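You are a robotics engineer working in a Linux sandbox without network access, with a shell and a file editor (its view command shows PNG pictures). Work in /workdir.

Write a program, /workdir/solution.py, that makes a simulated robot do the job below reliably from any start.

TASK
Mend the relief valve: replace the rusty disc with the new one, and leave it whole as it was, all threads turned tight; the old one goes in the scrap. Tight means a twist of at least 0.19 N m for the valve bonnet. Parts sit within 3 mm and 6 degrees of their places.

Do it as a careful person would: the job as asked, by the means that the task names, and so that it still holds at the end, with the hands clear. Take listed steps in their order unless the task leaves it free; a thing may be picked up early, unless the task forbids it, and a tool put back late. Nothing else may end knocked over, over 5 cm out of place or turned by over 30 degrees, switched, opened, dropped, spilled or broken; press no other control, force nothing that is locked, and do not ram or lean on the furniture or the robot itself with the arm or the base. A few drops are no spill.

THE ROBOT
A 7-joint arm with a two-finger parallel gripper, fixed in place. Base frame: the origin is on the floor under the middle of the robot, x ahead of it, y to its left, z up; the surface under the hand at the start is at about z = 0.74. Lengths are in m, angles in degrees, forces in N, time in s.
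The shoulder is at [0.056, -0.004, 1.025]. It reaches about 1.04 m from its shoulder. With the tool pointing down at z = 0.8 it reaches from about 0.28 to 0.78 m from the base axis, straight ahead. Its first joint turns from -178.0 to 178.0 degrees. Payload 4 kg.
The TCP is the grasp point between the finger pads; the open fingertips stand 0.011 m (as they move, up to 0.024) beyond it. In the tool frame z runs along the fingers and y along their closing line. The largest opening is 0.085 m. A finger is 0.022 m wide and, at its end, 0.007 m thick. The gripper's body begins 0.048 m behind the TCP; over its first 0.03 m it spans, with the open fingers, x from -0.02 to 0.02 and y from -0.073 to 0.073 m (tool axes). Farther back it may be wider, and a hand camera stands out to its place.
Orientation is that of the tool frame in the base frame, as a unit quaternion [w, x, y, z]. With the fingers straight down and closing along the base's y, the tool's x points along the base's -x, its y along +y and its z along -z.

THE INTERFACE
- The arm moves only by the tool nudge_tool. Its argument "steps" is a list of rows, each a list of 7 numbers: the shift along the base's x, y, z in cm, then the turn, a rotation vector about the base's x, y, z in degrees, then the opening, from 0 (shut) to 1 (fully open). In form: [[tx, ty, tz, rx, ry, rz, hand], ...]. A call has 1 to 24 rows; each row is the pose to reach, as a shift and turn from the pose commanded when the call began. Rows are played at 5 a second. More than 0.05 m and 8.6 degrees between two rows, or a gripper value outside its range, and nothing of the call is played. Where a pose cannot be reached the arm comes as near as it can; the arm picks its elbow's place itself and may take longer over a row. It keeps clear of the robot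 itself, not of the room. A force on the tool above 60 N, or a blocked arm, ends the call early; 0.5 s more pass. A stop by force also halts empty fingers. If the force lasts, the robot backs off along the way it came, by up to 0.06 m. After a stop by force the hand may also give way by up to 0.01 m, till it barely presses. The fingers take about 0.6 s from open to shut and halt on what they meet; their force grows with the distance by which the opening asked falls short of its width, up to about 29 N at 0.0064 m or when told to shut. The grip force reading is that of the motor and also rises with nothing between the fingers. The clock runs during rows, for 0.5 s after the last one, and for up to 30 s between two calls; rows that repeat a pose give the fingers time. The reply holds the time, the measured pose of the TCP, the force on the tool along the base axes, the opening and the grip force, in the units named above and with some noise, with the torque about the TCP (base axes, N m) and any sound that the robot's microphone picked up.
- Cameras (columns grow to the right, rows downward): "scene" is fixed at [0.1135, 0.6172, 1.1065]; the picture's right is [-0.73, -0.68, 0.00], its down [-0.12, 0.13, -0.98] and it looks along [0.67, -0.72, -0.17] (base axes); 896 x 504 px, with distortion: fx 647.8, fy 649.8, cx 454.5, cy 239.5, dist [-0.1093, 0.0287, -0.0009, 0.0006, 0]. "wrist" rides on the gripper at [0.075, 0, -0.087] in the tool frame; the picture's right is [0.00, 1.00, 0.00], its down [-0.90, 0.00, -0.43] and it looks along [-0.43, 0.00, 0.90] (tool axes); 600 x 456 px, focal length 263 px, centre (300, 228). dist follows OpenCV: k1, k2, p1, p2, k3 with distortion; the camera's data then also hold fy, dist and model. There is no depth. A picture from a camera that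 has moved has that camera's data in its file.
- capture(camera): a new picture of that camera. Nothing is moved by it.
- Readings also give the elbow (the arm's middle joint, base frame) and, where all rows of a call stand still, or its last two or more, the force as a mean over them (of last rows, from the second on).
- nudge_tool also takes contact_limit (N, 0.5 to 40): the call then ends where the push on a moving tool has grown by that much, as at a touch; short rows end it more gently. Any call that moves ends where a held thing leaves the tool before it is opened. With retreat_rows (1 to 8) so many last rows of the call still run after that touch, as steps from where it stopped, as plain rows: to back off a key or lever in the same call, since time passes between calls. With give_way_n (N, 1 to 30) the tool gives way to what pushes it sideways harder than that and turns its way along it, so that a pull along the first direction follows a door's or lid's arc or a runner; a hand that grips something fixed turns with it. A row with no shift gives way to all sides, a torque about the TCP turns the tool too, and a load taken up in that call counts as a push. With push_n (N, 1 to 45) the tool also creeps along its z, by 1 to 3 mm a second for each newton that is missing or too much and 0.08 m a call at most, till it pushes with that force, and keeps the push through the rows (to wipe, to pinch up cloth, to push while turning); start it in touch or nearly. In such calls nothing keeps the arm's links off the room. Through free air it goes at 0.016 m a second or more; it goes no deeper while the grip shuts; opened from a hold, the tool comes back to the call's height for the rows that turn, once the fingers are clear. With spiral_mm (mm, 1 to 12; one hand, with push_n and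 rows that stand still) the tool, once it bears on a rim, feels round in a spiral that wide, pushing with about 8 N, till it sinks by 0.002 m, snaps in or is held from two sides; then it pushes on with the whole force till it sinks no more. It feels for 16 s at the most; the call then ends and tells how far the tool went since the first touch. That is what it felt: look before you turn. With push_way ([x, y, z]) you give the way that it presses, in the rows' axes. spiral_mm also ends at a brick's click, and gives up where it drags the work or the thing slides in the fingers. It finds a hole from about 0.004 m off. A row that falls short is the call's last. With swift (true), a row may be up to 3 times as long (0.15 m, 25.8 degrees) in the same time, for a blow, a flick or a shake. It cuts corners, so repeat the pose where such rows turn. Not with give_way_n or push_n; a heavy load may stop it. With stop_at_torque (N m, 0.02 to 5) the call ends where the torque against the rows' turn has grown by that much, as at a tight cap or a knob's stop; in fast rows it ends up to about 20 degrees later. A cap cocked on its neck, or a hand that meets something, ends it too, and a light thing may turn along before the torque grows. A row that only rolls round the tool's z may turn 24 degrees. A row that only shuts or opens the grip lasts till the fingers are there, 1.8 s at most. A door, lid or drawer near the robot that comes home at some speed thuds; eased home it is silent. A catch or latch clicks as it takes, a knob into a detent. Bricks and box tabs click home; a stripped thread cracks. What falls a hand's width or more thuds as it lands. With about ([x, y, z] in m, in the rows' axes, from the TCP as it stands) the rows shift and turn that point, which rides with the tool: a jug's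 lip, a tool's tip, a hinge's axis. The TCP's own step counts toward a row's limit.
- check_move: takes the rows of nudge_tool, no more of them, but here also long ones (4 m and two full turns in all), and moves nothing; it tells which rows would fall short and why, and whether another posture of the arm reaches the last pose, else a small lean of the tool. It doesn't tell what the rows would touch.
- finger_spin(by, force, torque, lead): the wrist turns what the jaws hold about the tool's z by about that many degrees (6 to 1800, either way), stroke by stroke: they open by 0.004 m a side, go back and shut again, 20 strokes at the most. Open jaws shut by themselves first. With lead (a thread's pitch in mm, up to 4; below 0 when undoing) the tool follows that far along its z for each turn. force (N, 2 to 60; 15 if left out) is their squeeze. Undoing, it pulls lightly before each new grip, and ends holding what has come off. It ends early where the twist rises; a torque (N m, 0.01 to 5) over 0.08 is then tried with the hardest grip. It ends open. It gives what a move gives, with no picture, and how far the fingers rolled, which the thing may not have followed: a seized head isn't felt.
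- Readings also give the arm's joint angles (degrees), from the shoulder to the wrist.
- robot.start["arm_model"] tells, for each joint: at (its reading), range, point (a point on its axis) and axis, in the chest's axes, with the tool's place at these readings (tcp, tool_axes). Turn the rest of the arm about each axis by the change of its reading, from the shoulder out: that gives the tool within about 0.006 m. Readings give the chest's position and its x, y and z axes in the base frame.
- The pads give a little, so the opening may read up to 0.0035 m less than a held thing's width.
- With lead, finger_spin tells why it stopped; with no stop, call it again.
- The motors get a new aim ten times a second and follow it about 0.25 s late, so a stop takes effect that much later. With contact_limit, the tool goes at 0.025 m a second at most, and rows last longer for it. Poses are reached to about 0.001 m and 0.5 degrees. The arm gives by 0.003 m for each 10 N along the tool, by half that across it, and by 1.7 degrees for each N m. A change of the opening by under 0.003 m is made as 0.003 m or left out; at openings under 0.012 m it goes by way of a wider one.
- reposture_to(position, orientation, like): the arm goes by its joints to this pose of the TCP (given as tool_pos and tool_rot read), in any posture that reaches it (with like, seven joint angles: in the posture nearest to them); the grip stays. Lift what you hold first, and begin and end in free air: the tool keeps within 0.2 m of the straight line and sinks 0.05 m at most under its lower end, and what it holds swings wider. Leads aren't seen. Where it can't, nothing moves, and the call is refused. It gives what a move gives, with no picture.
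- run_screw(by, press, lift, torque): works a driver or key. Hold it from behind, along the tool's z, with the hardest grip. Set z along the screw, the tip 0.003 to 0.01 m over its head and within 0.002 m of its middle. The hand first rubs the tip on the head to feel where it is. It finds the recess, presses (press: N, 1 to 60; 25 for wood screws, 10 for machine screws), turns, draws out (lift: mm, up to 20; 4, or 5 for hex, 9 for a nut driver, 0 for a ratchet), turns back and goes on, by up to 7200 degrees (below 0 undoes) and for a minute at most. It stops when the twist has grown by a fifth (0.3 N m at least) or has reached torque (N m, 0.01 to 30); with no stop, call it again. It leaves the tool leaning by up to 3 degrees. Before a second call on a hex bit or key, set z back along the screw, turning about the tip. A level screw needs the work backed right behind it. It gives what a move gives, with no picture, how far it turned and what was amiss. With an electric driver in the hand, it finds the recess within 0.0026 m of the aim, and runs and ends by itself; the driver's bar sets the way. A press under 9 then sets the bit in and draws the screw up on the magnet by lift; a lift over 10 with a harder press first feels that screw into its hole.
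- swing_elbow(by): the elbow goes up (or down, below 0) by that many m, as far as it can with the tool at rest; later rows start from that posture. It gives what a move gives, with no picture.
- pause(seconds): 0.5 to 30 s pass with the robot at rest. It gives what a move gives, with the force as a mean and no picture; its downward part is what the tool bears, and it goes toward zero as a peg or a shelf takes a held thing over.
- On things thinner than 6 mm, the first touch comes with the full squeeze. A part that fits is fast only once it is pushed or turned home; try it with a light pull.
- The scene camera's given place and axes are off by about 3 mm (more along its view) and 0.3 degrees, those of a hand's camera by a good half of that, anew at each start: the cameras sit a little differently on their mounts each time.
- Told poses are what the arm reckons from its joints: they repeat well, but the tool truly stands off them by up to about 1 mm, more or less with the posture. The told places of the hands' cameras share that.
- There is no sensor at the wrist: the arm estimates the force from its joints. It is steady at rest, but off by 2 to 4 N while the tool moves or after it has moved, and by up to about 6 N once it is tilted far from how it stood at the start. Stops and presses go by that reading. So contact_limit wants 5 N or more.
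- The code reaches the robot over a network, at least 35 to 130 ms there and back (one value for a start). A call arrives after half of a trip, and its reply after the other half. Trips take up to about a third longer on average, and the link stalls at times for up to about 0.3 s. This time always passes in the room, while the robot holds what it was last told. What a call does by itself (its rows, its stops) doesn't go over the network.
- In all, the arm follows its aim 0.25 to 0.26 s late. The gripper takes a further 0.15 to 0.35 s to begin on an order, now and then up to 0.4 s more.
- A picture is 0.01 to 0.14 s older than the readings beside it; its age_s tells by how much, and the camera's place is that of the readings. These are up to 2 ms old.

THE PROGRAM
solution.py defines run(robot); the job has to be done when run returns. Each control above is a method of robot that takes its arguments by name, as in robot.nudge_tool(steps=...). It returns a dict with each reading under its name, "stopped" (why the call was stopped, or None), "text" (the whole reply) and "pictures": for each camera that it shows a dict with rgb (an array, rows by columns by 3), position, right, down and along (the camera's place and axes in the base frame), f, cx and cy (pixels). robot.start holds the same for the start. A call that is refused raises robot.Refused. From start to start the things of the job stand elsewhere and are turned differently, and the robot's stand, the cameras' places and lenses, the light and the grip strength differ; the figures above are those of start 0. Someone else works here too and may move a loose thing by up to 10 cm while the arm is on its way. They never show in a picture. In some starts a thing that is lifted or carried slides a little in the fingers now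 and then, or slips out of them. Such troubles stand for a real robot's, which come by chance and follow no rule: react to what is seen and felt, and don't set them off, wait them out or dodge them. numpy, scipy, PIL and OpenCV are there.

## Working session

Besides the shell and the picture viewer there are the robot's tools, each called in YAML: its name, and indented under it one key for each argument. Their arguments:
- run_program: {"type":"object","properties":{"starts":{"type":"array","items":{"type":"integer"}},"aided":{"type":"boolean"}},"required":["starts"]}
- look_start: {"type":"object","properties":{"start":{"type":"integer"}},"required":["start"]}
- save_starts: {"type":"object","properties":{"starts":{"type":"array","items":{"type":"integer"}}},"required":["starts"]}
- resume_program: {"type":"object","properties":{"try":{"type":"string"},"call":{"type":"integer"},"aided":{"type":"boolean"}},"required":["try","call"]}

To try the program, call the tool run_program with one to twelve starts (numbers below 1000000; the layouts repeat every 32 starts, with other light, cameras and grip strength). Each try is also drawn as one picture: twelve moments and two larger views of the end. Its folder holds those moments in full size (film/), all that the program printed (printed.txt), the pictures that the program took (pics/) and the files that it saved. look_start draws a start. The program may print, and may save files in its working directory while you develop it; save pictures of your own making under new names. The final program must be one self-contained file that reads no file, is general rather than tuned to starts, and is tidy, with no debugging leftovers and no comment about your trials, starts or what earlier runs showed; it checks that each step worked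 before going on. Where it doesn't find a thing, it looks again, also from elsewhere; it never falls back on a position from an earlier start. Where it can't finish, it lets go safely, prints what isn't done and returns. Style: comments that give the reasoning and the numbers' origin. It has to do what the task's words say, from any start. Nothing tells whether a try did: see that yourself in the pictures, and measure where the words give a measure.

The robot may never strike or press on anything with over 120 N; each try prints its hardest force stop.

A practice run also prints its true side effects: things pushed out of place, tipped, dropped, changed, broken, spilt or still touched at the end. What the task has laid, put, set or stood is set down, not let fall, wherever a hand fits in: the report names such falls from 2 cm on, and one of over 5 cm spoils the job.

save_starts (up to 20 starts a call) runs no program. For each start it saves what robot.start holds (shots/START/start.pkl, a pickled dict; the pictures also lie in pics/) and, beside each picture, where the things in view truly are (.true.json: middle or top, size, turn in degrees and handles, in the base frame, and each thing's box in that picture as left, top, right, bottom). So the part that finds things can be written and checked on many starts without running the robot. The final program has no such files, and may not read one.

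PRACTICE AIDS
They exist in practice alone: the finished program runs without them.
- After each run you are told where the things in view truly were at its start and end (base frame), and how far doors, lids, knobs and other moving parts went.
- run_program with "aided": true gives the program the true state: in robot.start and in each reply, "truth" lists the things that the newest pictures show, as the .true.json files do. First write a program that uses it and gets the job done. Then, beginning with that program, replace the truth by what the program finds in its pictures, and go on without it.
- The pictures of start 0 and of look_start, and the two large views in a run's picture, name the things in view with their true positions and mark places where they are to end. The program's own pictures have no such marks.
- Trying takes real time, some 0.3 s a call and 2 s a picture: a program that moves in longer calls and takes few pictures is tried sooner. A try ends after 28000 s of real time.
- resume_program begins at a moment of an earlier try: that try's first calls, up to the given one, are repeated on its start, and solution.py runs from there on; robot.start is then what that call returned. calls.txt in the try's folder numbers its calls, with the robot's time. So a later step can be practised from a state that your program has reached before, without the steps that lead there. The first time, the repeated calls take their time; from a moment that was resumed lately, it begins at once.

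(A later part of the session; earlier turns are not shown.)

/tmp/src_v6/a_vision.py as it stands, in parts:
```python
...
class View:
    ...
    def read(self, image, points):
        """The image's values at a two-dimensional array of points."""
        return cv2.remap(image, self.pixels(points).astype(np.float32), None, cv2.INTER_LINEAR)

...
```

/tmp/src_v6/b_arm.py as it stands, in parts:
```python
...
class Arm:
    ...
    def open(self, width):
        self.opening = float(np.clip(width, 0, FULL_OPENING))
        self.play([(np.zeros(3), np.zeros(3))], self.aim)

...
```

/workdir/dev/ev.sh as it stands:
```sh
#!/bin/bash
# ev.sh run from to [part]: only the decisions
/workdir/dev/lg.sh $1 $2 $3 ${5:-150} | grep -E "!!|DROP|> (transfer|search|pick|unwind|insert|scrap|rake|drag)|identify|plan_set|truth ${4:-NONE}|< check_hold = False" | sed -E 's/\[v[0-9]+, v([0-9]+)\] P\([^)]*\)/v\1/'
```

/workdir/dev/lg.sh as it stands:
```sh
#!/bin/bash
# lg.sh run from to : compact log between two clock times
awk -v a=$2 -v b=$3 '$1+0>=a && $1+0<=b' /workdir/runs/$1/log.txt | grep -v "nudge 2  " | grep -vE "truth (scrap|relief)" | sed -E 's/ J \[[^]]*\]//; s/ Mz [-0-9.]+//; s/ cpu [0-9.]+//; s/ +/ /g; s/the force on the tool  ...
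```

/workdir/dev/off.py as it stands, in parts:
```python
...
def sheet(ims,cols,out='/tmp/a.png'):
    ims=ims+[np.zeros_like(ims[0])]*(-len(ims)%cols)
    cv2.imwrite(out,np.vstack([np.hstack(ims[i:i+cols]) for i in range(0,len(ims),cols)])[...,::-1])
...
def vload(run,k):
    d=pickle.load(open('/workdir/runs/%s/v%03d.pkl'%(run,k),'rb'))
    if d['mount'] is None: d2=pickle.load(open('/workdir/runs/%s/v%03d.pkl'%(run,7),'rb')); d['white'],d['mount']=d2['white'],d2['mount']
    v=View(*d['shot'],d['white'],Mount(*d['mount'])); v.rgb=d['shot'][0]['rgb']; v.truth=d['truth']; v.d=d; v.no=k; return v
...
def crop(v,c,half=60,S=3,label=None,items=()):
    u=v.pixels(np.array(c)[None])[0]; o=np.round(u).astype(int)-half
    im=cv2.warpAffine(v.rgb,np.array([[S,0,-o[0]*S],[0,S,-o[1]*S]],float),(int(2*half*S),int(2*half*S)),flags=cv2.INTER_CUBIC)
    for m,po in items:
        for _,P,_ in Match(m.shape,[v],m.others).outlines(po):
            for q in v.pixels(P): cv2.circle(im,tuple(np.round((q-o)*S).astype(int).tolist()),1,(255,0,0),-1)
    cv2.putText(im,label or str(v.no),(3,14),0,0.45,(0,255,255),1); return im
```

```bash
cd /workdir && dev/lg.sh 021_start49 368 386 130 | grep -E "nudge|approach|Upset"; dev/ev.sh 021_start50 1600 2210 "spring plate" | grep -v "= None" | cut -c1-130; cat > /tmp/t19.py <<'EOF'
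exec(open('/workdir/dev/off.py').read())
run='021_start50'; ims=[]
for k in (78,79,96,97):
    v=vload(run,k); ims.append(crop(v,[0.637,0.188,0.766],60,3))
ks=[int(x) for x in re.findall(r'< look_at = \[v(\d+)',open('runs/%s/log.txt'%run).read().split('did not close')[1])][:1]
for k in (ks[0],ks[0]+1):
    v=vload(run,k); ims.append(crop(v,[0.65,0.288,0.755],60,3))
sheet(ims,3)
EOF
python3 /tmp/t19.py
```

```text
 369.1 . nudge 1 [0.4258, 0.2373, 0.7656] F [1.2, -2.9, 1.7] w 0.0673
 370.2 > approach rusty disc G(yaw 22 tilt 0 pinch [0. 0. 6.2] spare 22)
 371.6 . nudge 1 [0.4258, 0.2373, 0.7656] F [1.2, -2.9, 1.8] w 0.0437
 373.1 . nudge 5 [0.4252, 0.2367, 0.8965] F [1.3, -1.7, -1.0] w 0.0437
 377.5 . nudge 19 [0.6799, 0.2496, 0.9245] F [0.4, -1.2, -1.6] w 0.0437
 379.5 . nudge 1 [0.6805, 0.2506, 0.925] F [0.5, -1.6, -1.0] w 0.0437
 380.6 . nudge 14 G [0.6811, 0.2507, 0.9232] F [0.7, -2.2, 0.0] w 0.0437 stopped in row 3: TOUCH
 381.8 . nudge 13 G [0.6807, 0.2505, 0.9232] F [1.1, -0.7, 1.7] w 0.0437 stopped in row 3: TOUCH
 382.5 . nudge 1 [0.6798, 0.2499, 0.9232] F [0.6, -1.2, -0.8] w 0.0437
 382.5 !! Upset approach the fingers met something on their way down
 383.7 . nudge 1 [0.6799, 0.2499, 0.9244] F [0.5, -0.4, 0.3] w 0.0559 heard: thud
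1681.1 < identify lower spring plate v279 = P([0.6377 0.1956 0.7662] lean 92.1 az -96)
1681.1 > transfer lower spring plate table
1681.1 > pick lower spring plate G(yaw -6 tilt 15 pinch [ 0. 0. 11.8] spare 16)
1698.3 truth spring plate [0.637, 0.188, 0.767] 90
1702.8 truth spring plate [0.638, 0.189, 0.828] 90
1702.8 < plan_set_aside = H([0.6461 0.2888 0.7696] -19 0.0)
1707.3 truth spring plate [0.65, 0.288, 0.796] 90
1714.8 > search lower spring plate
1721.4 truth spring plate [0.653, 0.287, 0.756] 90
1735.8 < identify lower spring plate v288 = P([0.655 0.2932 0.7558] lean 90.0 az -107)
1735.8 > transfer lower spring plate table
1735.8 > pick lower spring plate G(yaw 73 tilt 39 pinch [ 8. 0. 20.3] spare 22)
1752.2 !! Upset pick the fingers did not close on the lower spring plate
1756.1 > search lower spring plate
1763.6 truth spring plate [0.653, 0.287, 0.755] 90
1776.6 < identify lower spring plate v294 = P([0.6552 0.2935 0.7558] lean 90.0 az -107)
1776.6 > transfer lower spring plate table
1776.6 > pick lower spring plate G(yaw -17 tilt 0 pinch [0. 0. 9.7] spare 16)
1798.0 truth spring plate [0.654, 0.287, 0.785] 90
1798.0 < plan_set_aside = H([0.6487 0.2884 0.7659] -19 0.0)
1802.3 truth spring plate [0.649, 0.289, 0.795] 90
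1810.1 > search lower spring plate
1816.6 truth spring plate [0.65, 0.288, 0.755] 90
1829.5 < identify lower spring plate v303 = P([0.6523 0.295 0.7558] lean 90.0 az -110)
1829.5 > transfer lower spring plate table
1829.5 > pick lower spring plate G(yaw -20 tilt 0 pinch [0. 0. 9.7] spare 16)
1847.3 truth spring plate [0.65, 0.289, 0.755] 90
1851.1 truth spring plate [0.65, 0.289, 0.785] 90
1851.1 < plan_set_aside = H([0.6495 0.2881 0.7658] -19 0.0)
1855.4 truth spring plate [0.65, 0.288, 0.795] 90
1862.9 > search lower spring plate
1869.6 truth spring plate [0.65, 0.289, 0.755] 90
1883.1 < identify lower spring plate v312 = P([0.6529 0.2949 0.7558] lean 90.0 az -108)
1883.1 > transfer lower spring plate table
1883.1 > pick lower spring plate G(yaw -18 tilt 0 pinch [0. 0. 9.7] spare 16)
1900.9 truth spring plate [0.651, 0.289, 0.755] 90
1904.7 truth spring plate [0.65, 0.289, 0.785] 90
1904.7 < plan_set_aside = H([0.6492 0.2882 0.7649] -19 0.0)
1909.0 truth spring plate [0.649, 0.289, 0.795] 90
1916.4 > search lower spring plate
1923.2 truth spring plate [0.65, 0.289, 0.755] 90
1936.3 < identify lower spring plate v321 = P([0.6527 0.2954 0.7558] lean 90.0 az -110)
1936.3 > transfer lower spring plate table
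1936.3 > pick lower spring plate G(yaw -20 tilt 0 pinch [0. 0. 9.7] spare 16)
1957.4 truth spring plate [0.65, 0.289, 0.785] 90
1957.4 < plan_set_aside = H([0.6495 0.2881 0.7655] -19 0.0)
1961.8 truth spring plate [0.65, 0.288, 0.795] 90
1969.5 > search lower spring plate
1976.4 truth spring plate [0.65, 0.288, 0.755] 90
1990.3 < identify lower spring plate v330 = P([0.6524 0.295 0.7558] lean 90.0 az -109)
1990.3 > transfer lower spring plate table
1990.3 > pick lower spring plate G(yaw -19 tilt 0 pinch [0. 0. 9.7] spare 16)
2008.6 truth spring plate [0.65, 0.289, 0.755] 90
2012.7 truth spring plate [0.65, 0.289, 0.785] 90
2012.7 < plan_set_aside = H([0.6492 0.2882 0.765 ] -19 0.0)
2017.0 truth spring plate [0.65, 0.288, 0.795] 90
2024.6 > search lower spring plate
2031.3 truth spring plate [0.65, 0.289, 0.755] 90
2044.2 < identify lower spring plate v339 = P([0.6527 0.2955 0.7558] lean 90.0 az -110)
2044.2 > transfer lower spring plate table
2044.2 > pick lower spring plate G(yaw -20 tilt 0 pinch [0. 0. 9.7] spare 16)
2066.0 truth spring plate [0.65, 0.29, 0.785] 90
2066.0 < plan_set_aside = H([0.6498 0.288 0.7656] -19 0.0)
2070.3 truth spring plate [0.649, 0.289, 0.795] 90
2077.4 > search lower spring plate
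2084.3 truth spring plate [0.65, 0.289, 0.755] 90
2099.0 < identify lower spring plate v348 = P([0.6522 0.2948 0.7558] lean 90.0 az -107)
2099.0 > transfer lower spring plate table
2099.0 > pick lower spring plate G(yaw -17 tilt 0 pinch [0. 0. 9.7] spare 16)
2120.7 truth spring plate [0.65, 0.289, 0.785] 90
2120.7 < plan_set_aside = H([0.65 0.2879 0.766 ] -19 0.0)
2125.0 truth spring plate [0.649, 0.288, 0.796] 90
2132.8 > search lower spring plate
2139.7 truth spring plate [0.65, 0.289, 0.755] 90
2154.7 < identify lower spring plate v357 = P([0.652 0.2952 0.7558] lean 90.0 az -107)
2154.7 > transfer lower spring plate table
2154.7 > pick lower spring plate G(yaw -17 tilt 0 pinch [0. 0. 9.7] spare 16)
2172.9 truth spring plate [0.65, 0.29, 0.755] 90
2176.8 truth spring plate [0.65, 0.29, 0.785] 90
2176.8 < plan_set_aside = H([0.6499 0.2878 0.7653] -19 0.0)
2181.0 truth spring plate [0.65, 0.288, 0.795] 90
2188.9 > search lower spring plate
2195.3 truth spring plate [0.65, 0.288, 0.755] 90
2203.2 !! GiveUp look_at it takes too longTraceback (most recent call last):
  File "/tmp/t19.py", line 6, in <module>
    for k in (ks[0],ks[0]+1):
              ~~^^^
IndexError: list index out of range
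```

View /tmp/a.png

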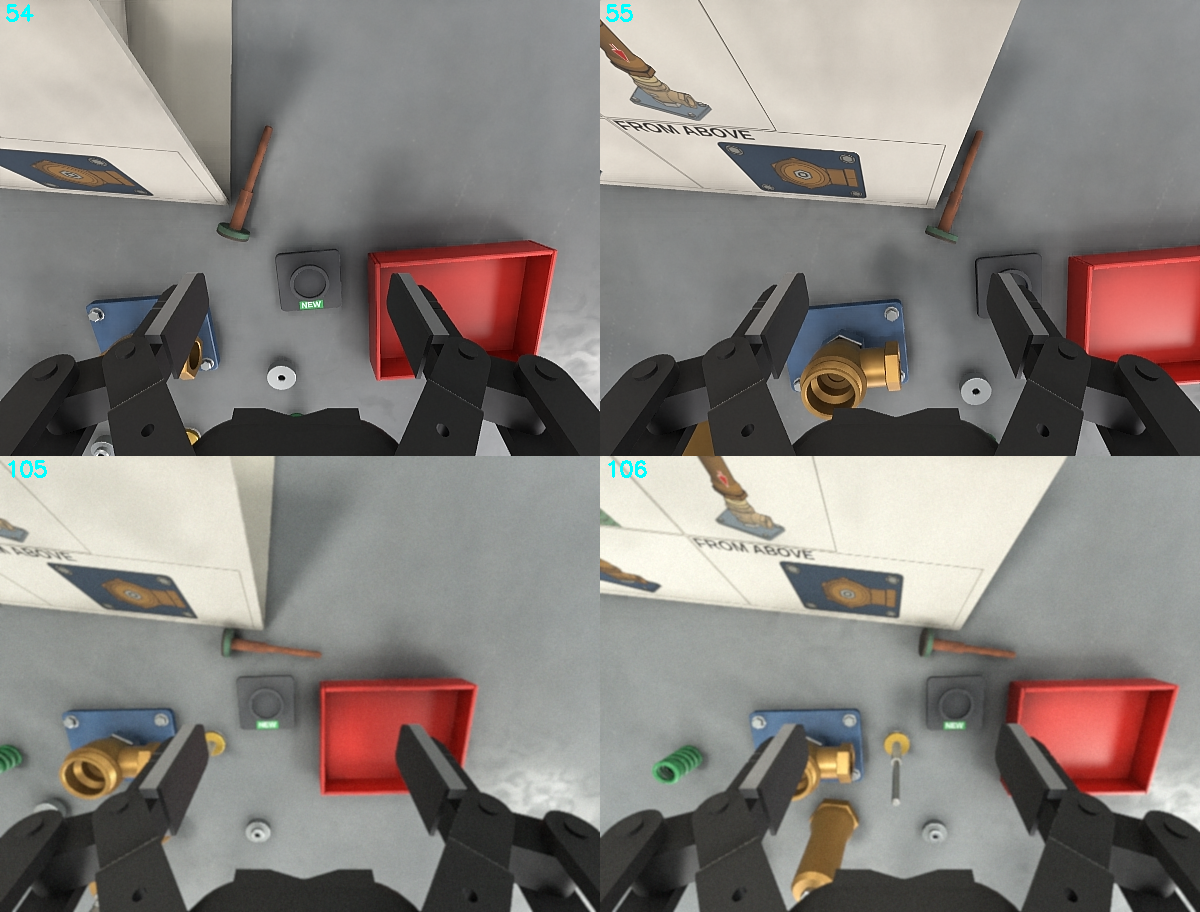

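```bash
cd /workdir && wc -l src/*.py && cat src/d_job.py
```

```text
   526 src/a_vision.py
   231 src/b_arm.py
   415 src/c_bench.py
   822 src/d_job.py
  1994 total


# --------------------------------------------------------------------------------------------
# The job
# --------------------------------------------------------------------------------------------

class Grip(namedtuple("Grip", "yaw tilt pinch height width spare")):
    """The point at that height on the part's axis comes to lie at pinch in the tool frame.
    width is the part's there, and the fingers come open by spare more."""

    def hand(self, pose):
        hand = Hand(pose.base + self.height * pose.axis, self.yaw, self.tilt)
        return hand.shifted(-hand.axes @ self.pinch)

    def reaches(self, points):
        """Whether the arm can hold the part upright at each of the points with this grip."""
        return all(self._replace(yaw=heading_of(point)).hand(Pose(point, UP)).reachable()
                   for point in points)


SPARES = (0.022, 0.012)  # the wider opening forgives more, the narrower one needs less room
TURNS = (0, 45, -45, 90, -90, 135, -135)  # ways to face, counted from the most usual one
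TWIST = 0.3  # N m; the task's 0.19 and a margin, and less than the fingers slip at
PATIENCE = 3600  # s; five times what the job takes when nothing falls

# A part in the hand: its pose in the tool frame and the grip that it was taken with.
Hold = namedtuple("Hold", "part pose grip")


def pinch_point(width, limits):
    """The point farthest inside the pads that keeps their corners off what is below.

    limits are pairs of a tilt of the hand and the room below the pinched point at that tilt.
    Gives the point in the tool frame and its distance from the pads' edges, or None.
    """
    aside = np.arange(-8.5, 8.6, 0.5) * MM
    depth = np.full(len(aside), 18 * MM)  # the middle of the pads
    for tilt, room in limits:
        sin, cos = np.sin(np.radians(tilt)), np.cos(np.radians(tilt))
        depth = np.minimum(depth, (room - PAD * abs(sin) - aside * sin) / cos)
    inside = np.minimum(PAD - np.abs(aside), depth)
    best = np.argmax(inside - 0.3 * np.abs(aside))
    if inside[best] < 2.2 * MM:
        best = np.argmax(inside)
    if inside[best] < 2.2 * MM:
        return None
    return np.array([aside[best], 0, fingertip(width) - depth[best]]), inside[best]


class Job:
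    def __init__(self, robot):
        self.arm, self.bench = Arm(robot), Bench()
        self.white = self.mount = None  # the table's colour and the camera's seat
        self.hold = None
        self.doubt = 0.0  # how much lower than believed the held part may hang
        self.misses = []  # place and yaw of the grips in which the fingers met something else
        self.pushed = []  # place and direction of the pushes given to parts
        self.tight = False

    # ---- looking ----

    def look(self):
        if self.arm.clock > PATIENCE and not self.hold:
            raise GiveUp("it takes too long")
        return View(*self.arm.shoot(), self.white, self.mount)

    def survey(self):
        """Looks the table over from above the card's height and finds valve, tray and disc."""
        arm, bench, shots = self.arm, self.bench, []
        arm.go(arm.aim.raised(max(1.12 - arm.tcp[2], 0)))
        for x, sides in ((0.53, (-0.15, 0.25)), (0.45, (0.45, -0.4)), (0.6, (-0.05, 0.12))):
            # Tilted by 30 degrees the camera sees the far half of the table, by 5 the near one.
            for y, tilt in zip(np.repeat(sides, 2), (5, 30, 30, 5)):
                hand = Hand(np.array([x, y, 1.12]), 0.5 * heading_of(np.array([x, y, 0])), tilt)
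                if shots:
                    arm.go(hand)
                else:
                    arm.reposture(hand)
                shots.append(arm.shoot())
            self.white = table_colour([shot[0]["rgb"] for shot in shots])
            views = [View(*shot, self.white, NOMINAL_MOUNT) for shot in shots]
            self.mount = calibrate(views)
            bench.valve, bench.tray = bench.find_valve(views), bench.find_tray(views)
            if bench.valve is not None and bench.tray is not None:
                break
        else:
            raise GiveUp("the valve or the scrap tray was not found")
        bench.map_table(views)
        bench.close_valve()
        self.search(bench.new, views)

    def look_at(self, point, distance, aside):
        """Two views of a point from that far along the fingers, from its left and right."""
        views, posts = [], self.bench.posts()
        for side in (aside, -aside):
            for tilt in range(0 if distance < 0.2 else 15, 60, 5):
                hand = Hand(point, heading_of(point), tilt)
                hand = hand.shifted(hand.axes @ [0, side, -distance])
                hand = hand.raised(max(self.lift_needed(hand, posts, 0), 0))
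                try:
                    if hand.reachable():
                        self.travel(hand)
                        views.append(self.look())
                        break
                except OutOfReach:
                    self.unwind()
        return views

    def search(self, part, views=None):
        """Finds a part and how it lies: first around its last place, then all over the table."""
        bench = self.bench
        part.placed = False
        self.rise_clear()
        self.arm.open(FULL_OPENING)  # the fingers hide least so
        last = bench.valve if part.pose is None else part.middle() * [1, 1, 0] + TABLE * UP
        places = [(last, 0.27), (last, 0.17), (bench.valve, 0.22)]
        places += [(np.array([x, y, TABLE]), 0.27) for x, y in (
            (0.55, 0.05), (0.75, 0.3), (0.45, 0.45), (0.45, -0.35), (0.75, -0.2), (0.8, 0.05))]
        # Twice round, since it may still have been rolling, or a ghost was the real thing.
        for _ in range(2):
            for place, distance in places:
                views = views or self.look_at(place, distance, 0.07)
                for sighting in bench.candidates(part, views):
                    close = self.look_at(part.middle(sighting.pose), 0.11, 0.05)
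                    pose = bench.identify(part, close, sighting.pose)
                    if pose:
                        part.pose, part.found = pose, True
                        return bench.review(part, views)
                    part.ghosts.append(part.middle(sighting.pose))
                views = None
            part.ghosts = []
        raise GiveUp(f"the {part.name} was not found")

    def sight(self, part, reach):
        """The best sighting of the part on its support, up to reach mm from where it should be.

        A flat part passes for itself when it lies upside down, but then its other side agrees
        at least one and a half times as well, and nothing is sighted.
        """
        match, pose = self.bench.match(part, [self.look()]), part.pose
        poses = [pose]
        if 180 in part.rests and abs(pose.axis[2]) > 0.99:
            poses.append(part.resting(part.middle(), -pose.axis, part.support()))
        seen = [match.fit(match.scan(p, lattice((reach, reach, 0), 0.6)).pose, SLIDING)
                for p in poses]
        return seen[0] if seen[0].merit >= seen[-1].merit else NOTHING

    def locate(self, part, reach):
        """Corrects the part's place from one view, or has it searched for. The lean of a fallen
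        part may be off by some degrees, so its outline needn't agree as well."""
        sighting = self.sight(part, reach)
        if not (self.bench.proves(part, sighting)
                or lean_of(part.pose.axis) > 3 and sighting.passes(0.25)):
            self.note_miss(part, self.arm.aim.yaw)
            raise Upset(f"the {part.name} is not where it was")
        part.pose = sighting.pose

    def sits_at(self, part, height):
        """Whether a picture shows the part on the valve's axis, at most 2.4 mm above a height.
        A picture is good to about 1 mm for this, and what has caught sits 4.5 mm high or more."""
        bench = self.bench
        match = bench.match(part, [self.look()])
        rough = match.scan(Pose(bench.valve + (height - TABLE) * UP, UP), lattice((0, 0, 7), 0.5))
        seen = match.fit(rough.pose, RISING)
        return (seen.good and seen.pose.base[2] < height + 2.4 * MM
                and bench.off_axis(seen.pose.base) < 2 * MM)

    # ---- moving about ----

    def held_pose(self, hand=None):
        tcp, axes = (hand.tcp, hand.axes) if hand else (self.arm.tcp, self.arm.tool)
        return Pose(tcp + axes @ self.hold.pose.base, axes @ self.hold.pose.axis)

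    def lift_needed(self, hand, posts, floor):
        """How much higher the hand has to be to pass 20 mm beside or 10 mm above the posts,
        and floor above the table, with what it holds."""
        balls = hand.balls(self.arm.width)
        if self.hold:
            points = self.hold.part.points(self.held_pose(hand)) - self.doubt * UP
            balls = np.vstack([balls, np.column_stack([points, np.zeros(len(points))])])
        beside, above = heights_over(balls, posts)
        short = np.where(beside < balls[:, 3:] + 0.02, balls[:, 3:] + 0.01 - above, -1.0)
        return max(short.max(), (TABLE + floor + balls[:, 3] - balls[:, 2]).max())

    def route(self, goal):
        """The poses in which the hand passes over everything on its way to above the goal.

        The empty hand stays above the tallest loose part, wherever that may have been moved.
        A part is carried low, so that it wouldn't fall far, but with 25 mm more over loose
        things in case it slides down in the fingers.
        """
        start = self.arm.aim
        posts = self.bench.posts(self.hold and self.hold.part)
        posts[np.linalg.norm(posts[:, :2] - self.bench.valve[:2], axis=1) > 0.01, 3] += 0.025
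        way = length((goal.tcp - start.tcp)[:2])
        turn = np.hypot(goal.yaw - start.yaw, goal.tilt - start.tilt)
        step = 0.015 if self.hold else 0.03
        count = int(max(way / step, turn / 6)) + 1
        path = [start.between(goal, k / count) for k in range(count + 1)]
        floor = 0.045 if self.hold else 0.135
        need = np.array([hand.tcp[2] + self.lift_needed(hand, posts, floor) for hand in path])
        need[[0, -1]] = np.maximum(need[[0, -1]], [start.tcp[2], goal.tcp[2]])
        # One hump without dips, and with slopes that one row can climb.
        need = np.minimum(np.maximum.accumulate(need), np.maximum.accumulate(need[::-1])[::-1])
        apart = np.abs(np.subtract.outer(np.arange(count + 1), np.arange(count + 1)))
        need = (need - step * apart).max(1)
        return [hand.raised(z - hand.tcp[2]) for hand, z in zip(path, need)]

    def travel(self, goal):
        """Goes up, along the route and down, with a halt at each corner so that none is cut."""
        arm, path, step = self.arm, self.route(goal), 0.015 if self.hold else 0.03
        if path[0].tcp[2] > arm.aim.tcp[2] + MM:
            arm.go(path[0], step)
        arm.follow(path[1:])
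        if path[-1].tcp[2] > goal.tcp[2] + MM:
            arm.go(goal, step)

    def rise_clear(self):
        self.arm.go(self.route(self.arm.aim)[0])

    def can_visit(self, hand):
        """Whether the arm can get to a pose and from there up to the height it travels at."""
        path = self.route(hand.raised(0.04))
        return self.arm.can(path[::len(path) // 20 + 1]
                            + [path[-1], hand, hand.raised(max(0.92 - hand.tcp[2], 0.04))])

    def unwind(self):
        """Gets the arm out of an awkward posture, well above everything."""
        tcp = np.array([*self.arm.tcp[:2], max(self.arm.tcp[2], 1.0)])
        hands = [Hand(tcp, heading_of(tcp), tilt) for tilt in range(15, 76, 10)]
        self.arm.reposture(next((hand for hand in hands if hand.reachable()), hands[-1]))

    # ---- choosing grips ----
    # Grips are offered with a bonus. It is counted in m, like the room around the hand.

    def top_grips(self, part, ends):
        """Grips from above, for a part that stands or is in the valve. The less tilt the better,
        as long as the arm also reaches the poses in ends with it."""
        (height, floor, width), (base, axis) = part.top, part.pose
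        yaws = heading_of(base) + np.arange(-120, 121, 15)
        if lean_of(axis) > 3:
            yaws = [near_heading(azimuth_of(axis) + turn, base) for turn in (0, 180)]
        elif self.bench.in_valve(part):
            yaws = [heading_of(base)]
        for tilt in range(0, 45, 5):
            pinch = pinch_point(width, [(tilt, height - floor)])
            for yaw, spare in product(yaws if pinch else [], SPARES):
                grip = Grip(yaw, tilt, pinch[0], height, width, spare)
                yield 0.008 * grip.reaches(ends) - tilt * 0.1 * MM, grip

    @staticmethod
    def side_grips(part, pose, lean):
        """Grips with which a fallen part can be turned to a lean.

        The fingers close across the part's axis, so tilting the hand turns it. The hand can't
        lie flat on the table, so a quarter turn is shared between picking and putting.
        """
        (height, width), now = part.side, lean_of(pose.axis)
        after = part.resting(pose.base, toward(0, lean))
        rooms = [part.middle(p)[2] - part.support(p) - 1.2 * MM for p in (pose, after)]
        ways = [(azimuth_of(pose.axis), 1), (azimuth_of(pose.axis) + 180, -1)]
        if now > 177:
            ways = product(range(0, 360, 30), (1, -1))
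        own = np.array(part.posts(pose))
        for (yaw, sign), tilt in product(ways, range(-60, 61, 3)):
            end = tilt + sign * (now - lean)
            pinch = abs(end) < 65 and pinch_point(width, zip((tilt, end), rooms))
            for spare in SPARES if pinch else []:
                grip = Grip(near_heading(yaw, pose.base), tilt, pinch[0], height, width, spare)
                put = grip._replace(tilt=end).hand(after)
                if (put.headroom(width + spare)[1] > TABLE + 3 * MM
                        and clearance(grip.hand(pose).balls(width)[12:], own) > 0):
                    yield 0.5 * min(pinch[1], 0.006) - abs(tilt + end) * 0.02 * MM, grip

    @staticmethod
    def end_grips(part):
        """A short part that has rolled up against something can still be taken by its ends."""
        (base, axis), width = part.pose, part.shape.height
        if width < 0.05 and abs(lean_of(axis) - 90) < 5:
            room = base[2] - part.support() - 1.2 * MM
            for turn, tilt in product((90, -90), range(-30, 46, 15)):
                pinch = pinch_point(width, [(tilt, room), (0, room)])
                yaw = near_heading(azimuth_of(axis) + turn, base)
                yield -abs(tilt) * 0.04 * MM, Grip(yaw, tilt, pinch[0], width / 2, width, 0.016)

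    @staticmethod
    def better_leans(part, pose):
        """The leans worth turning a part to, best first: upright, then on its side."""
        return [lean for lean in part.rests[:2] if lean == 0 or lean < lean_of(pose.axis) - 20]

    def turning_grips(self, part, pose):
< truncated lines 298-500 >
...      return

    def let_go(self):
        part, _, grip = self.hold
        part.pose, self.hold = self.held_pose(), None
        self.arm.open(grip.width + grip.spare)
        return part

    def set_down(self, hand, support):
        """Lowers the held part from above the pose hand until it bears, lets go, and looks
        whether it stays as it was put."""
        arm = self.arm
        early = not arm.feel((hand.tcp[2] + 5 * MM - arm.tcp[2]) * UP, 0.005)
        if early and arm.tcp[2] > hand.tcp[2] + 8 * MM:
            # Either the part hangs lower than it did, or it isn't the table that it bears on.
            self.check_hold()
            if self.hold.part.support(self.held_pose()) - self.doubt > support + 8 * MM:
                self.bench.avoid(self.hold.part.middle(self.held_pose()))
                raise Upset("something is in the way")
        if not early and arm.feel(-0.03 * UP, 0.0015) and arm.feel(-0.07 * UP, 0.003):
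            raise Upset("the part met nothing where it should bear")
        part = self.let_go()
        part.pose = part.resting(part.middle(), part.pose.axis, support)
        if lean_of(part.pose.axis) < 10:
            part.pose = part.resting(part.middle(), UP, support)
            self.locate(part, 6)
        else:
            part.found = False  # it may roll or tip, so it gets a proper look
        return part

    def plan_set_aside(self):
        """Where and how to put the held part down: upright if the grip allows, else so that
        the next grip can turn it further."""
        part, _, grip = self.hold
        now = self.held_pose()
        as_it_is = min(part.rests, key=lambda rest: abs(rest - lean_of(now.axis)))
        posts, spots = self.bench.posts(part), self.bench.spots(part, part.middle(now))
        opening = grip.width + grip.spare

        def suits(hand, lean):
            if not (hand.reachable() and hand.raised(max(0.92 - hand.tcp[2], 0.05)).reachable()
                    and clearance(hand.balls(opening), posts) > 0.015):
                return False
            pose = self.held_pose(hand)
            onward = self.ranked(part, pose, self.turning_grips(part, pose) if lean else [])
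            return (not lean or any(gap > 0.006 and abs(g.yaw - heading_of(pose.base)) < 100
                                    for _, gap, g in onward)) and self.can_visit(hand)

        for lean in self.better_leans(part, now) + [as_it_is]:
            corner, rest = self.hand_for(now.base, lean).headroom(grip.width)
            if lean == as_it_is or (corner > TABLE - MM and rest > TABLE + MM):
                for spot, turn in product(spots[::7 if lean else 1], TURNS):
                    if suits(self.hand_for(spot, lean, turn), lean):
                        return self.hand_for(spot, lean, turn)
        raise GiveUp(f"there is no place to put the {part.name} down")

    def set_aside(self):
        """Puts the held part on a free spot of the table."""
        for _ in range(3):
            self.lift_clear()
            hand = self.plan_set_aside()
            self.travel(hand.raised(0.04 + self.doubt))
            if self.check_hold() or self.doubt:
                break
        self.set_down(hand, TABLE)

    def scrap(self):
        """Stands the held part in the middle of the tray, which may have been moved."""
        bench = self.bench
        self.lift_clear()
        # The first look is from high enough to pass over the rim, wherever that is now.
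        for rise in (0.07, 0.04):
            for _ in range(4):
                hand = self.hand_for(bench.tray[0], support=TRAY_FLOOR)
                if not hand.raised(rise + self.doubt).reachable():
                    raise Upset("the tray can't be reached with this grip")
                self.travel(hand.raised(rise + self.doubt))
                aimed_at, bench.tray = bench.tray[0], self.refind_tray()
                if bench.in_tray(aimed_at, 0.045):
                    break
        if not self.check_hold():
            raise Upset("the rusty disc has slid in the fingers")
        part = self.set_down(hand, TRAY_FLOOR)
        part.placed = bool(bench.in_tray(part.middle(), 0.02))

    def refind_tray(self):
        bench = self.bench
        tray = (bench.find_tray([self.look()])
                or bench.find_tray(self.look_at(bench.tray[0], 0.27, 0.07)))
        if not tray:
            raise GiveUp("the scrap tray is gone")
        return tray

    def insert(self):
        """Lowers the held part onto its seat in the valve."""
        arm, bench, part = self.arm, self.bench, self.hold.part
        seat = bench.seat_of(part).base

        def still_in_place():
            if not self.check_hold():
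                raise Upset(f"the {part.name} has slid in the fingers")

        if not bench.in_valve(part):
            seated = self.hand_for(seat, support=part.seat)
            above = seated.raised(self.lift_needed(seated, bench.posts(part), 0))
            # A part that hangs lower than it did would strike the valve, so there is a look
            # just beside it, and the last stretch is felt along.
            side = (part.shape.radius + 0.04) * unit((arm.tcp - above.tcp) * [1, 1, 0])
            self.travel(above.shifted(side))
            still_in_place()
            if not arm.feel(-side, 0.005):
                arm.go(above.shifted(side), 0.01)
                raise Upset(f"the {part.name} touched the valve from the side")
        still_in_place()
        # Where it catches on an edge, try around: first by a little more than a plate's play.
        for offset in [np.zeros(3), *ring(0.7 * MM, 0, 4), *ring(1.5 * MM, 0, 8)]:
            arm.centre(self.hold.pose.base, seat + offset)
            arm.feel((seat[2] - 3 * MM - self.held_pose().base[2]) * UP, 0.0015)
            if self.held_pose().base[2] < seat[2] + 2.4 * MM:
                break
            if not offset.any():
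                still_in_place()
            arm.go(arm.aim.raised(3 * MM))
        else:
            # The part below may have been knocked askew, so that one is looked at again.
            for below in [p for p in bench.others(part) if bench.in_valve(p)][-1:]:
                below.found = False
            raise Upset(f"the {part.name} does not go in")
        self.let_go()
        part.pose = bench.seat_of(part)
        part.found = part.placed = self.sits_at(part, part.seat)

    def transfer(self, part, goal):
        """Takes a part one step towards the "table", the "tray" or the "valve"."""
        bench = self.bench
        upright = lean_of(part.pose.axis) < 3
        if not (upright or bench.in_valve(part)):
            offers = [*self.turning_grips(part, part.pose), *self.end_grips(part),
                      *self.side_grips(part, part.pose, lean_of(part.pose.axis))]
            self.pick(part, self.choose(part, offers))
            return self.set_aside()
        # A disc has to be held above the valve's neck, and the others above the disc's stem.
        ends = [bench.valve + (0.11 if part in (bench.rusty, bench.new) else 0.17) * UP]
        ends += [bench.tray[0] + 0.07 * UP] if goal == "tray" else []
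        grip = self.choose(part, self.top_grips(part, ends))
        self.pick(part, grip)
        if goal == "table" or not (upright and grip.reaches(ends)):
            self.set_aside()
        elif goal == "tray":
            self.scrap()
        else:
            self.insert()

    def next_transfer(self):
        """The part to move next and where to, going by how things are now. None at the end."""
        bench = self.bench
        order = [bench.new, *bench.stack, bench.bonnet]
        on_valve = [part for part in bench.parts if bench.in_valve(part)]
        for part in bench.parts:
            if not (part.placed or part in on_valve or bench.parked(part)):
                return part, "table"
        if on_valve != order[:len(on_valve)] or not all(p.placed for p in on_valve[:-1]):
            return on_valve[-1], "tray" if on_valve[-1] is bench.rusty else "table"
        if not bench.rusty.placed:
            return bench.rusty, "tray"
        return next(((part, "valve") for part in order if not part.placed), None)

    def swap_discs(self):
        """Takes the valve apart and builds it up again, which is twelve transfers at best."""
        for _ in range(60):
            self.catch_up()
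            transfer = self.next_transfer()
            if transfer is None:
                return
            self.transfer(*transfer)
        raise GiveUp("the parts don't stay where they are put")

    # ---- the thread ----

    def straddle_bonnet(self):
        """Puts the open hand upright around the bonnet on the valve."""
        bonnet = self.bench.bonnet
        grip = self.choose(bonnet, self.top_grips(bonnet, [bonnet.pose.base + 0.07 * UP]))
        self.approach(bonnet, grip)
        self.arm.go(grip._replace(tilt=0).hand(bonnet.pose), 0.01)
        return grip

    def release_bonnet(self, grip):
        self.arm.open(grip.width + grip.spare)
        self.arm.roll(grip.yaw - self.arm.aim.yaw)
        self.arm.raise_elbow()

    def stroke(self, grip, by, **options):
        """Turns the bonnet with a new grip, following its thread. Gives the angle turned."""
        arm = self.arm
        arm.open(grip.width + 0.016)
        arm.roll(grip.yaw - by / 2 - arm.aim.yaw)
        arm.centre(np.zeros(3), self.bench.valve)
        if not arm.grip(grip.width):
            raise Upset("the fingers did not close on the bonnet")
        start = arm.aim.yaw
        arm.roll(by, PITCH * by / 360, **options)
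        return arm.aim.yaw - start

    def unscrew(self):
        """Turns the bonnet off its thread and leaves it sitting loose."""
        bench = self.bench
        grip = self.straddle_bonnet()
        # This close look, in the posture that the arm works in, gives the valve's axis best.
        bench.move_valve(bench.bonnet.pose.base)
        # Four strokes make the thread's three turns and 20 degrees more.
        for k in range(10):
            self.stroke(grip, 275 if k < 4 else 120)
            if k >= 3 and self.comes_up():
                bench.bonnet.pose, bench.bonnet.placed = bench.seat_of(bench.bonnet), False
                return self.release_bonnet(grip)
        raise GiveUp("the bonnet does not come off")

    def comes_up(self):
        """A light pull of about 15 N: a free bonnet follows the hand, and one that is still in
        its thread lets it rise by less than 1 mm."""
        arm = self.arm
        start, height = arm.aim, arm.tcp[2]
        try:
            arm.go(start.raised(7 * MM), 0.002)
        except Upset:  # it has slid out of the fingers, so it was free
            return True
        free = arm.tcp[2] - height > 3 * MM
        arm.go(start, 0.002)
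        return free

    def screw_on(self):
        """Turns the bonnet down its thread, and notes whether it came tight."""
        arm, bench = self.arm, self.bench
        grip = self.straddle_bonnet()
        # Quick strokes up to 80 degrees before the thread's end. The torque reading wanders by
        # 0.2 N m, so it takes three strokes in a row without headway to mean anything.
        turned, stalls = 0.0, 0
        while turned < 970 and stalls < 3:
            step = -self.stroke(grip, -min(275, 1000 - turned), stop_at_torque=TWIST)
            turned, stalls = turned + step, stalls + 1 if step < 30 else 0
        # The rest is done by feel, and has to be felt twice. Should weak fingers slip before
        # they reach the twist, a lower one that still is over the task's is asked for.
        felt = 0
        for twist in [TWIST] * 5 + [0.24] * 3:
            felt = felt + 1 if arm.spin(180, twist, PITCH) else 0
            if felt == 2:
                break
        self.release_bonnet(grip)
        # A crossed thread is hard to turn too, but leaves the bonnet high.
        self.tight = felt == 2 and self.sits_at(bench.bonnet, BONNET_TIGHT)

    # ---- the whole ----

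    def catch_up(self):
        """Empties the hand and finds all the parts that are lost."""
        if self.hold:
            self.set_aside()
        while lost := [part for part in self.bench.parts if not part.found]:
            self.search(lost[0])

    def recover(self, upset):
        """After an upset: keeps what is still held, else frees the hand and lets things settle."""
        arm = self.arm
        if self.hold and not arm.gripping:
            self.hold.part.pose, self.hold.part.found, self.hold = self.held_pose(), False, None
        if not self.hold:
            arm.open(arm.width + 0.012)
            arm.wait(2.0)
        if isinstance(upset, OutOfReach):
            self.unwind()

    def persist(self, step, tries):
        """Does a step, and after an upset goes on with it from how things are then."""
        for _ in range(tries):
            try:
                if self.bench.valve is not None and self.bench.bonnet.pose:
                    self.catch_up()
                return step()
            except (Upset, self.arm.robot.Refused) as upset:
                reason = upset
                with suppress(Upset):
                    self.recover(upset)
        raise GiveUp(reason)

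    def mend(self):
        self.persist(self.survey, 3)
        # If the bonnet runs wrong, it is undone and set on afresh.
        for _ in range(3):
            self.persist(self.unscrew, 3)
            self.persist(self.swap_discs, 40)
            self.persist(self.screw_on, 3)
            if self.tight:
                return
        raise GiveUp("the bonnet did not come tight")

    def undone(self):
        bench = self.bench
        todo = [f"fit the {part.name}" for part in bench.parts[1:] if not part.placed]
        return (["scrap the rusty disc"] * (not bench.rusty.placed) + todo
                + ["tighten the bonnet"] * (not self.tight))

    def withdraw(self):
        """Sets down whatever is held and takes the hand up, clear of everything."""
        arm = self.arm
        try:
            if self.hold and arm.gripping:
                self.set_aside()
        except (Upset, GiveUp):
            if self.hold and arm.gripping:
                arm.feel(-0.25 * UP, 0.003)
        if arm.gripping:
            arm.open(arm.width + 0.016)
        above = arm.aim.raised(max(0.97 - arm.tcp[2], 0))
        hands = [above._replace(tilt=tilt) for tilt in (above.tilt, 10, 25, 40)]
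        arm.go(next((hand for hand in hands if arm.can([hand])), above), 0.02)


def run(robot):
    job = Job(robot)
    try:
        job.mend()
        print("The valve has its new disc and is tight; the rusty disc is in the scrap.")
    except Exception as reason:  # whatever it was, the hand still has to let go safely
        print(f"Stopped: {reason}. Not done: {'; '.join(job.undone())}.")
    try:
        job.withdraw()
    except (Upset, robot.Refused) as reason:
        print(f"The hand could not be taken clear: {reason}.")
```

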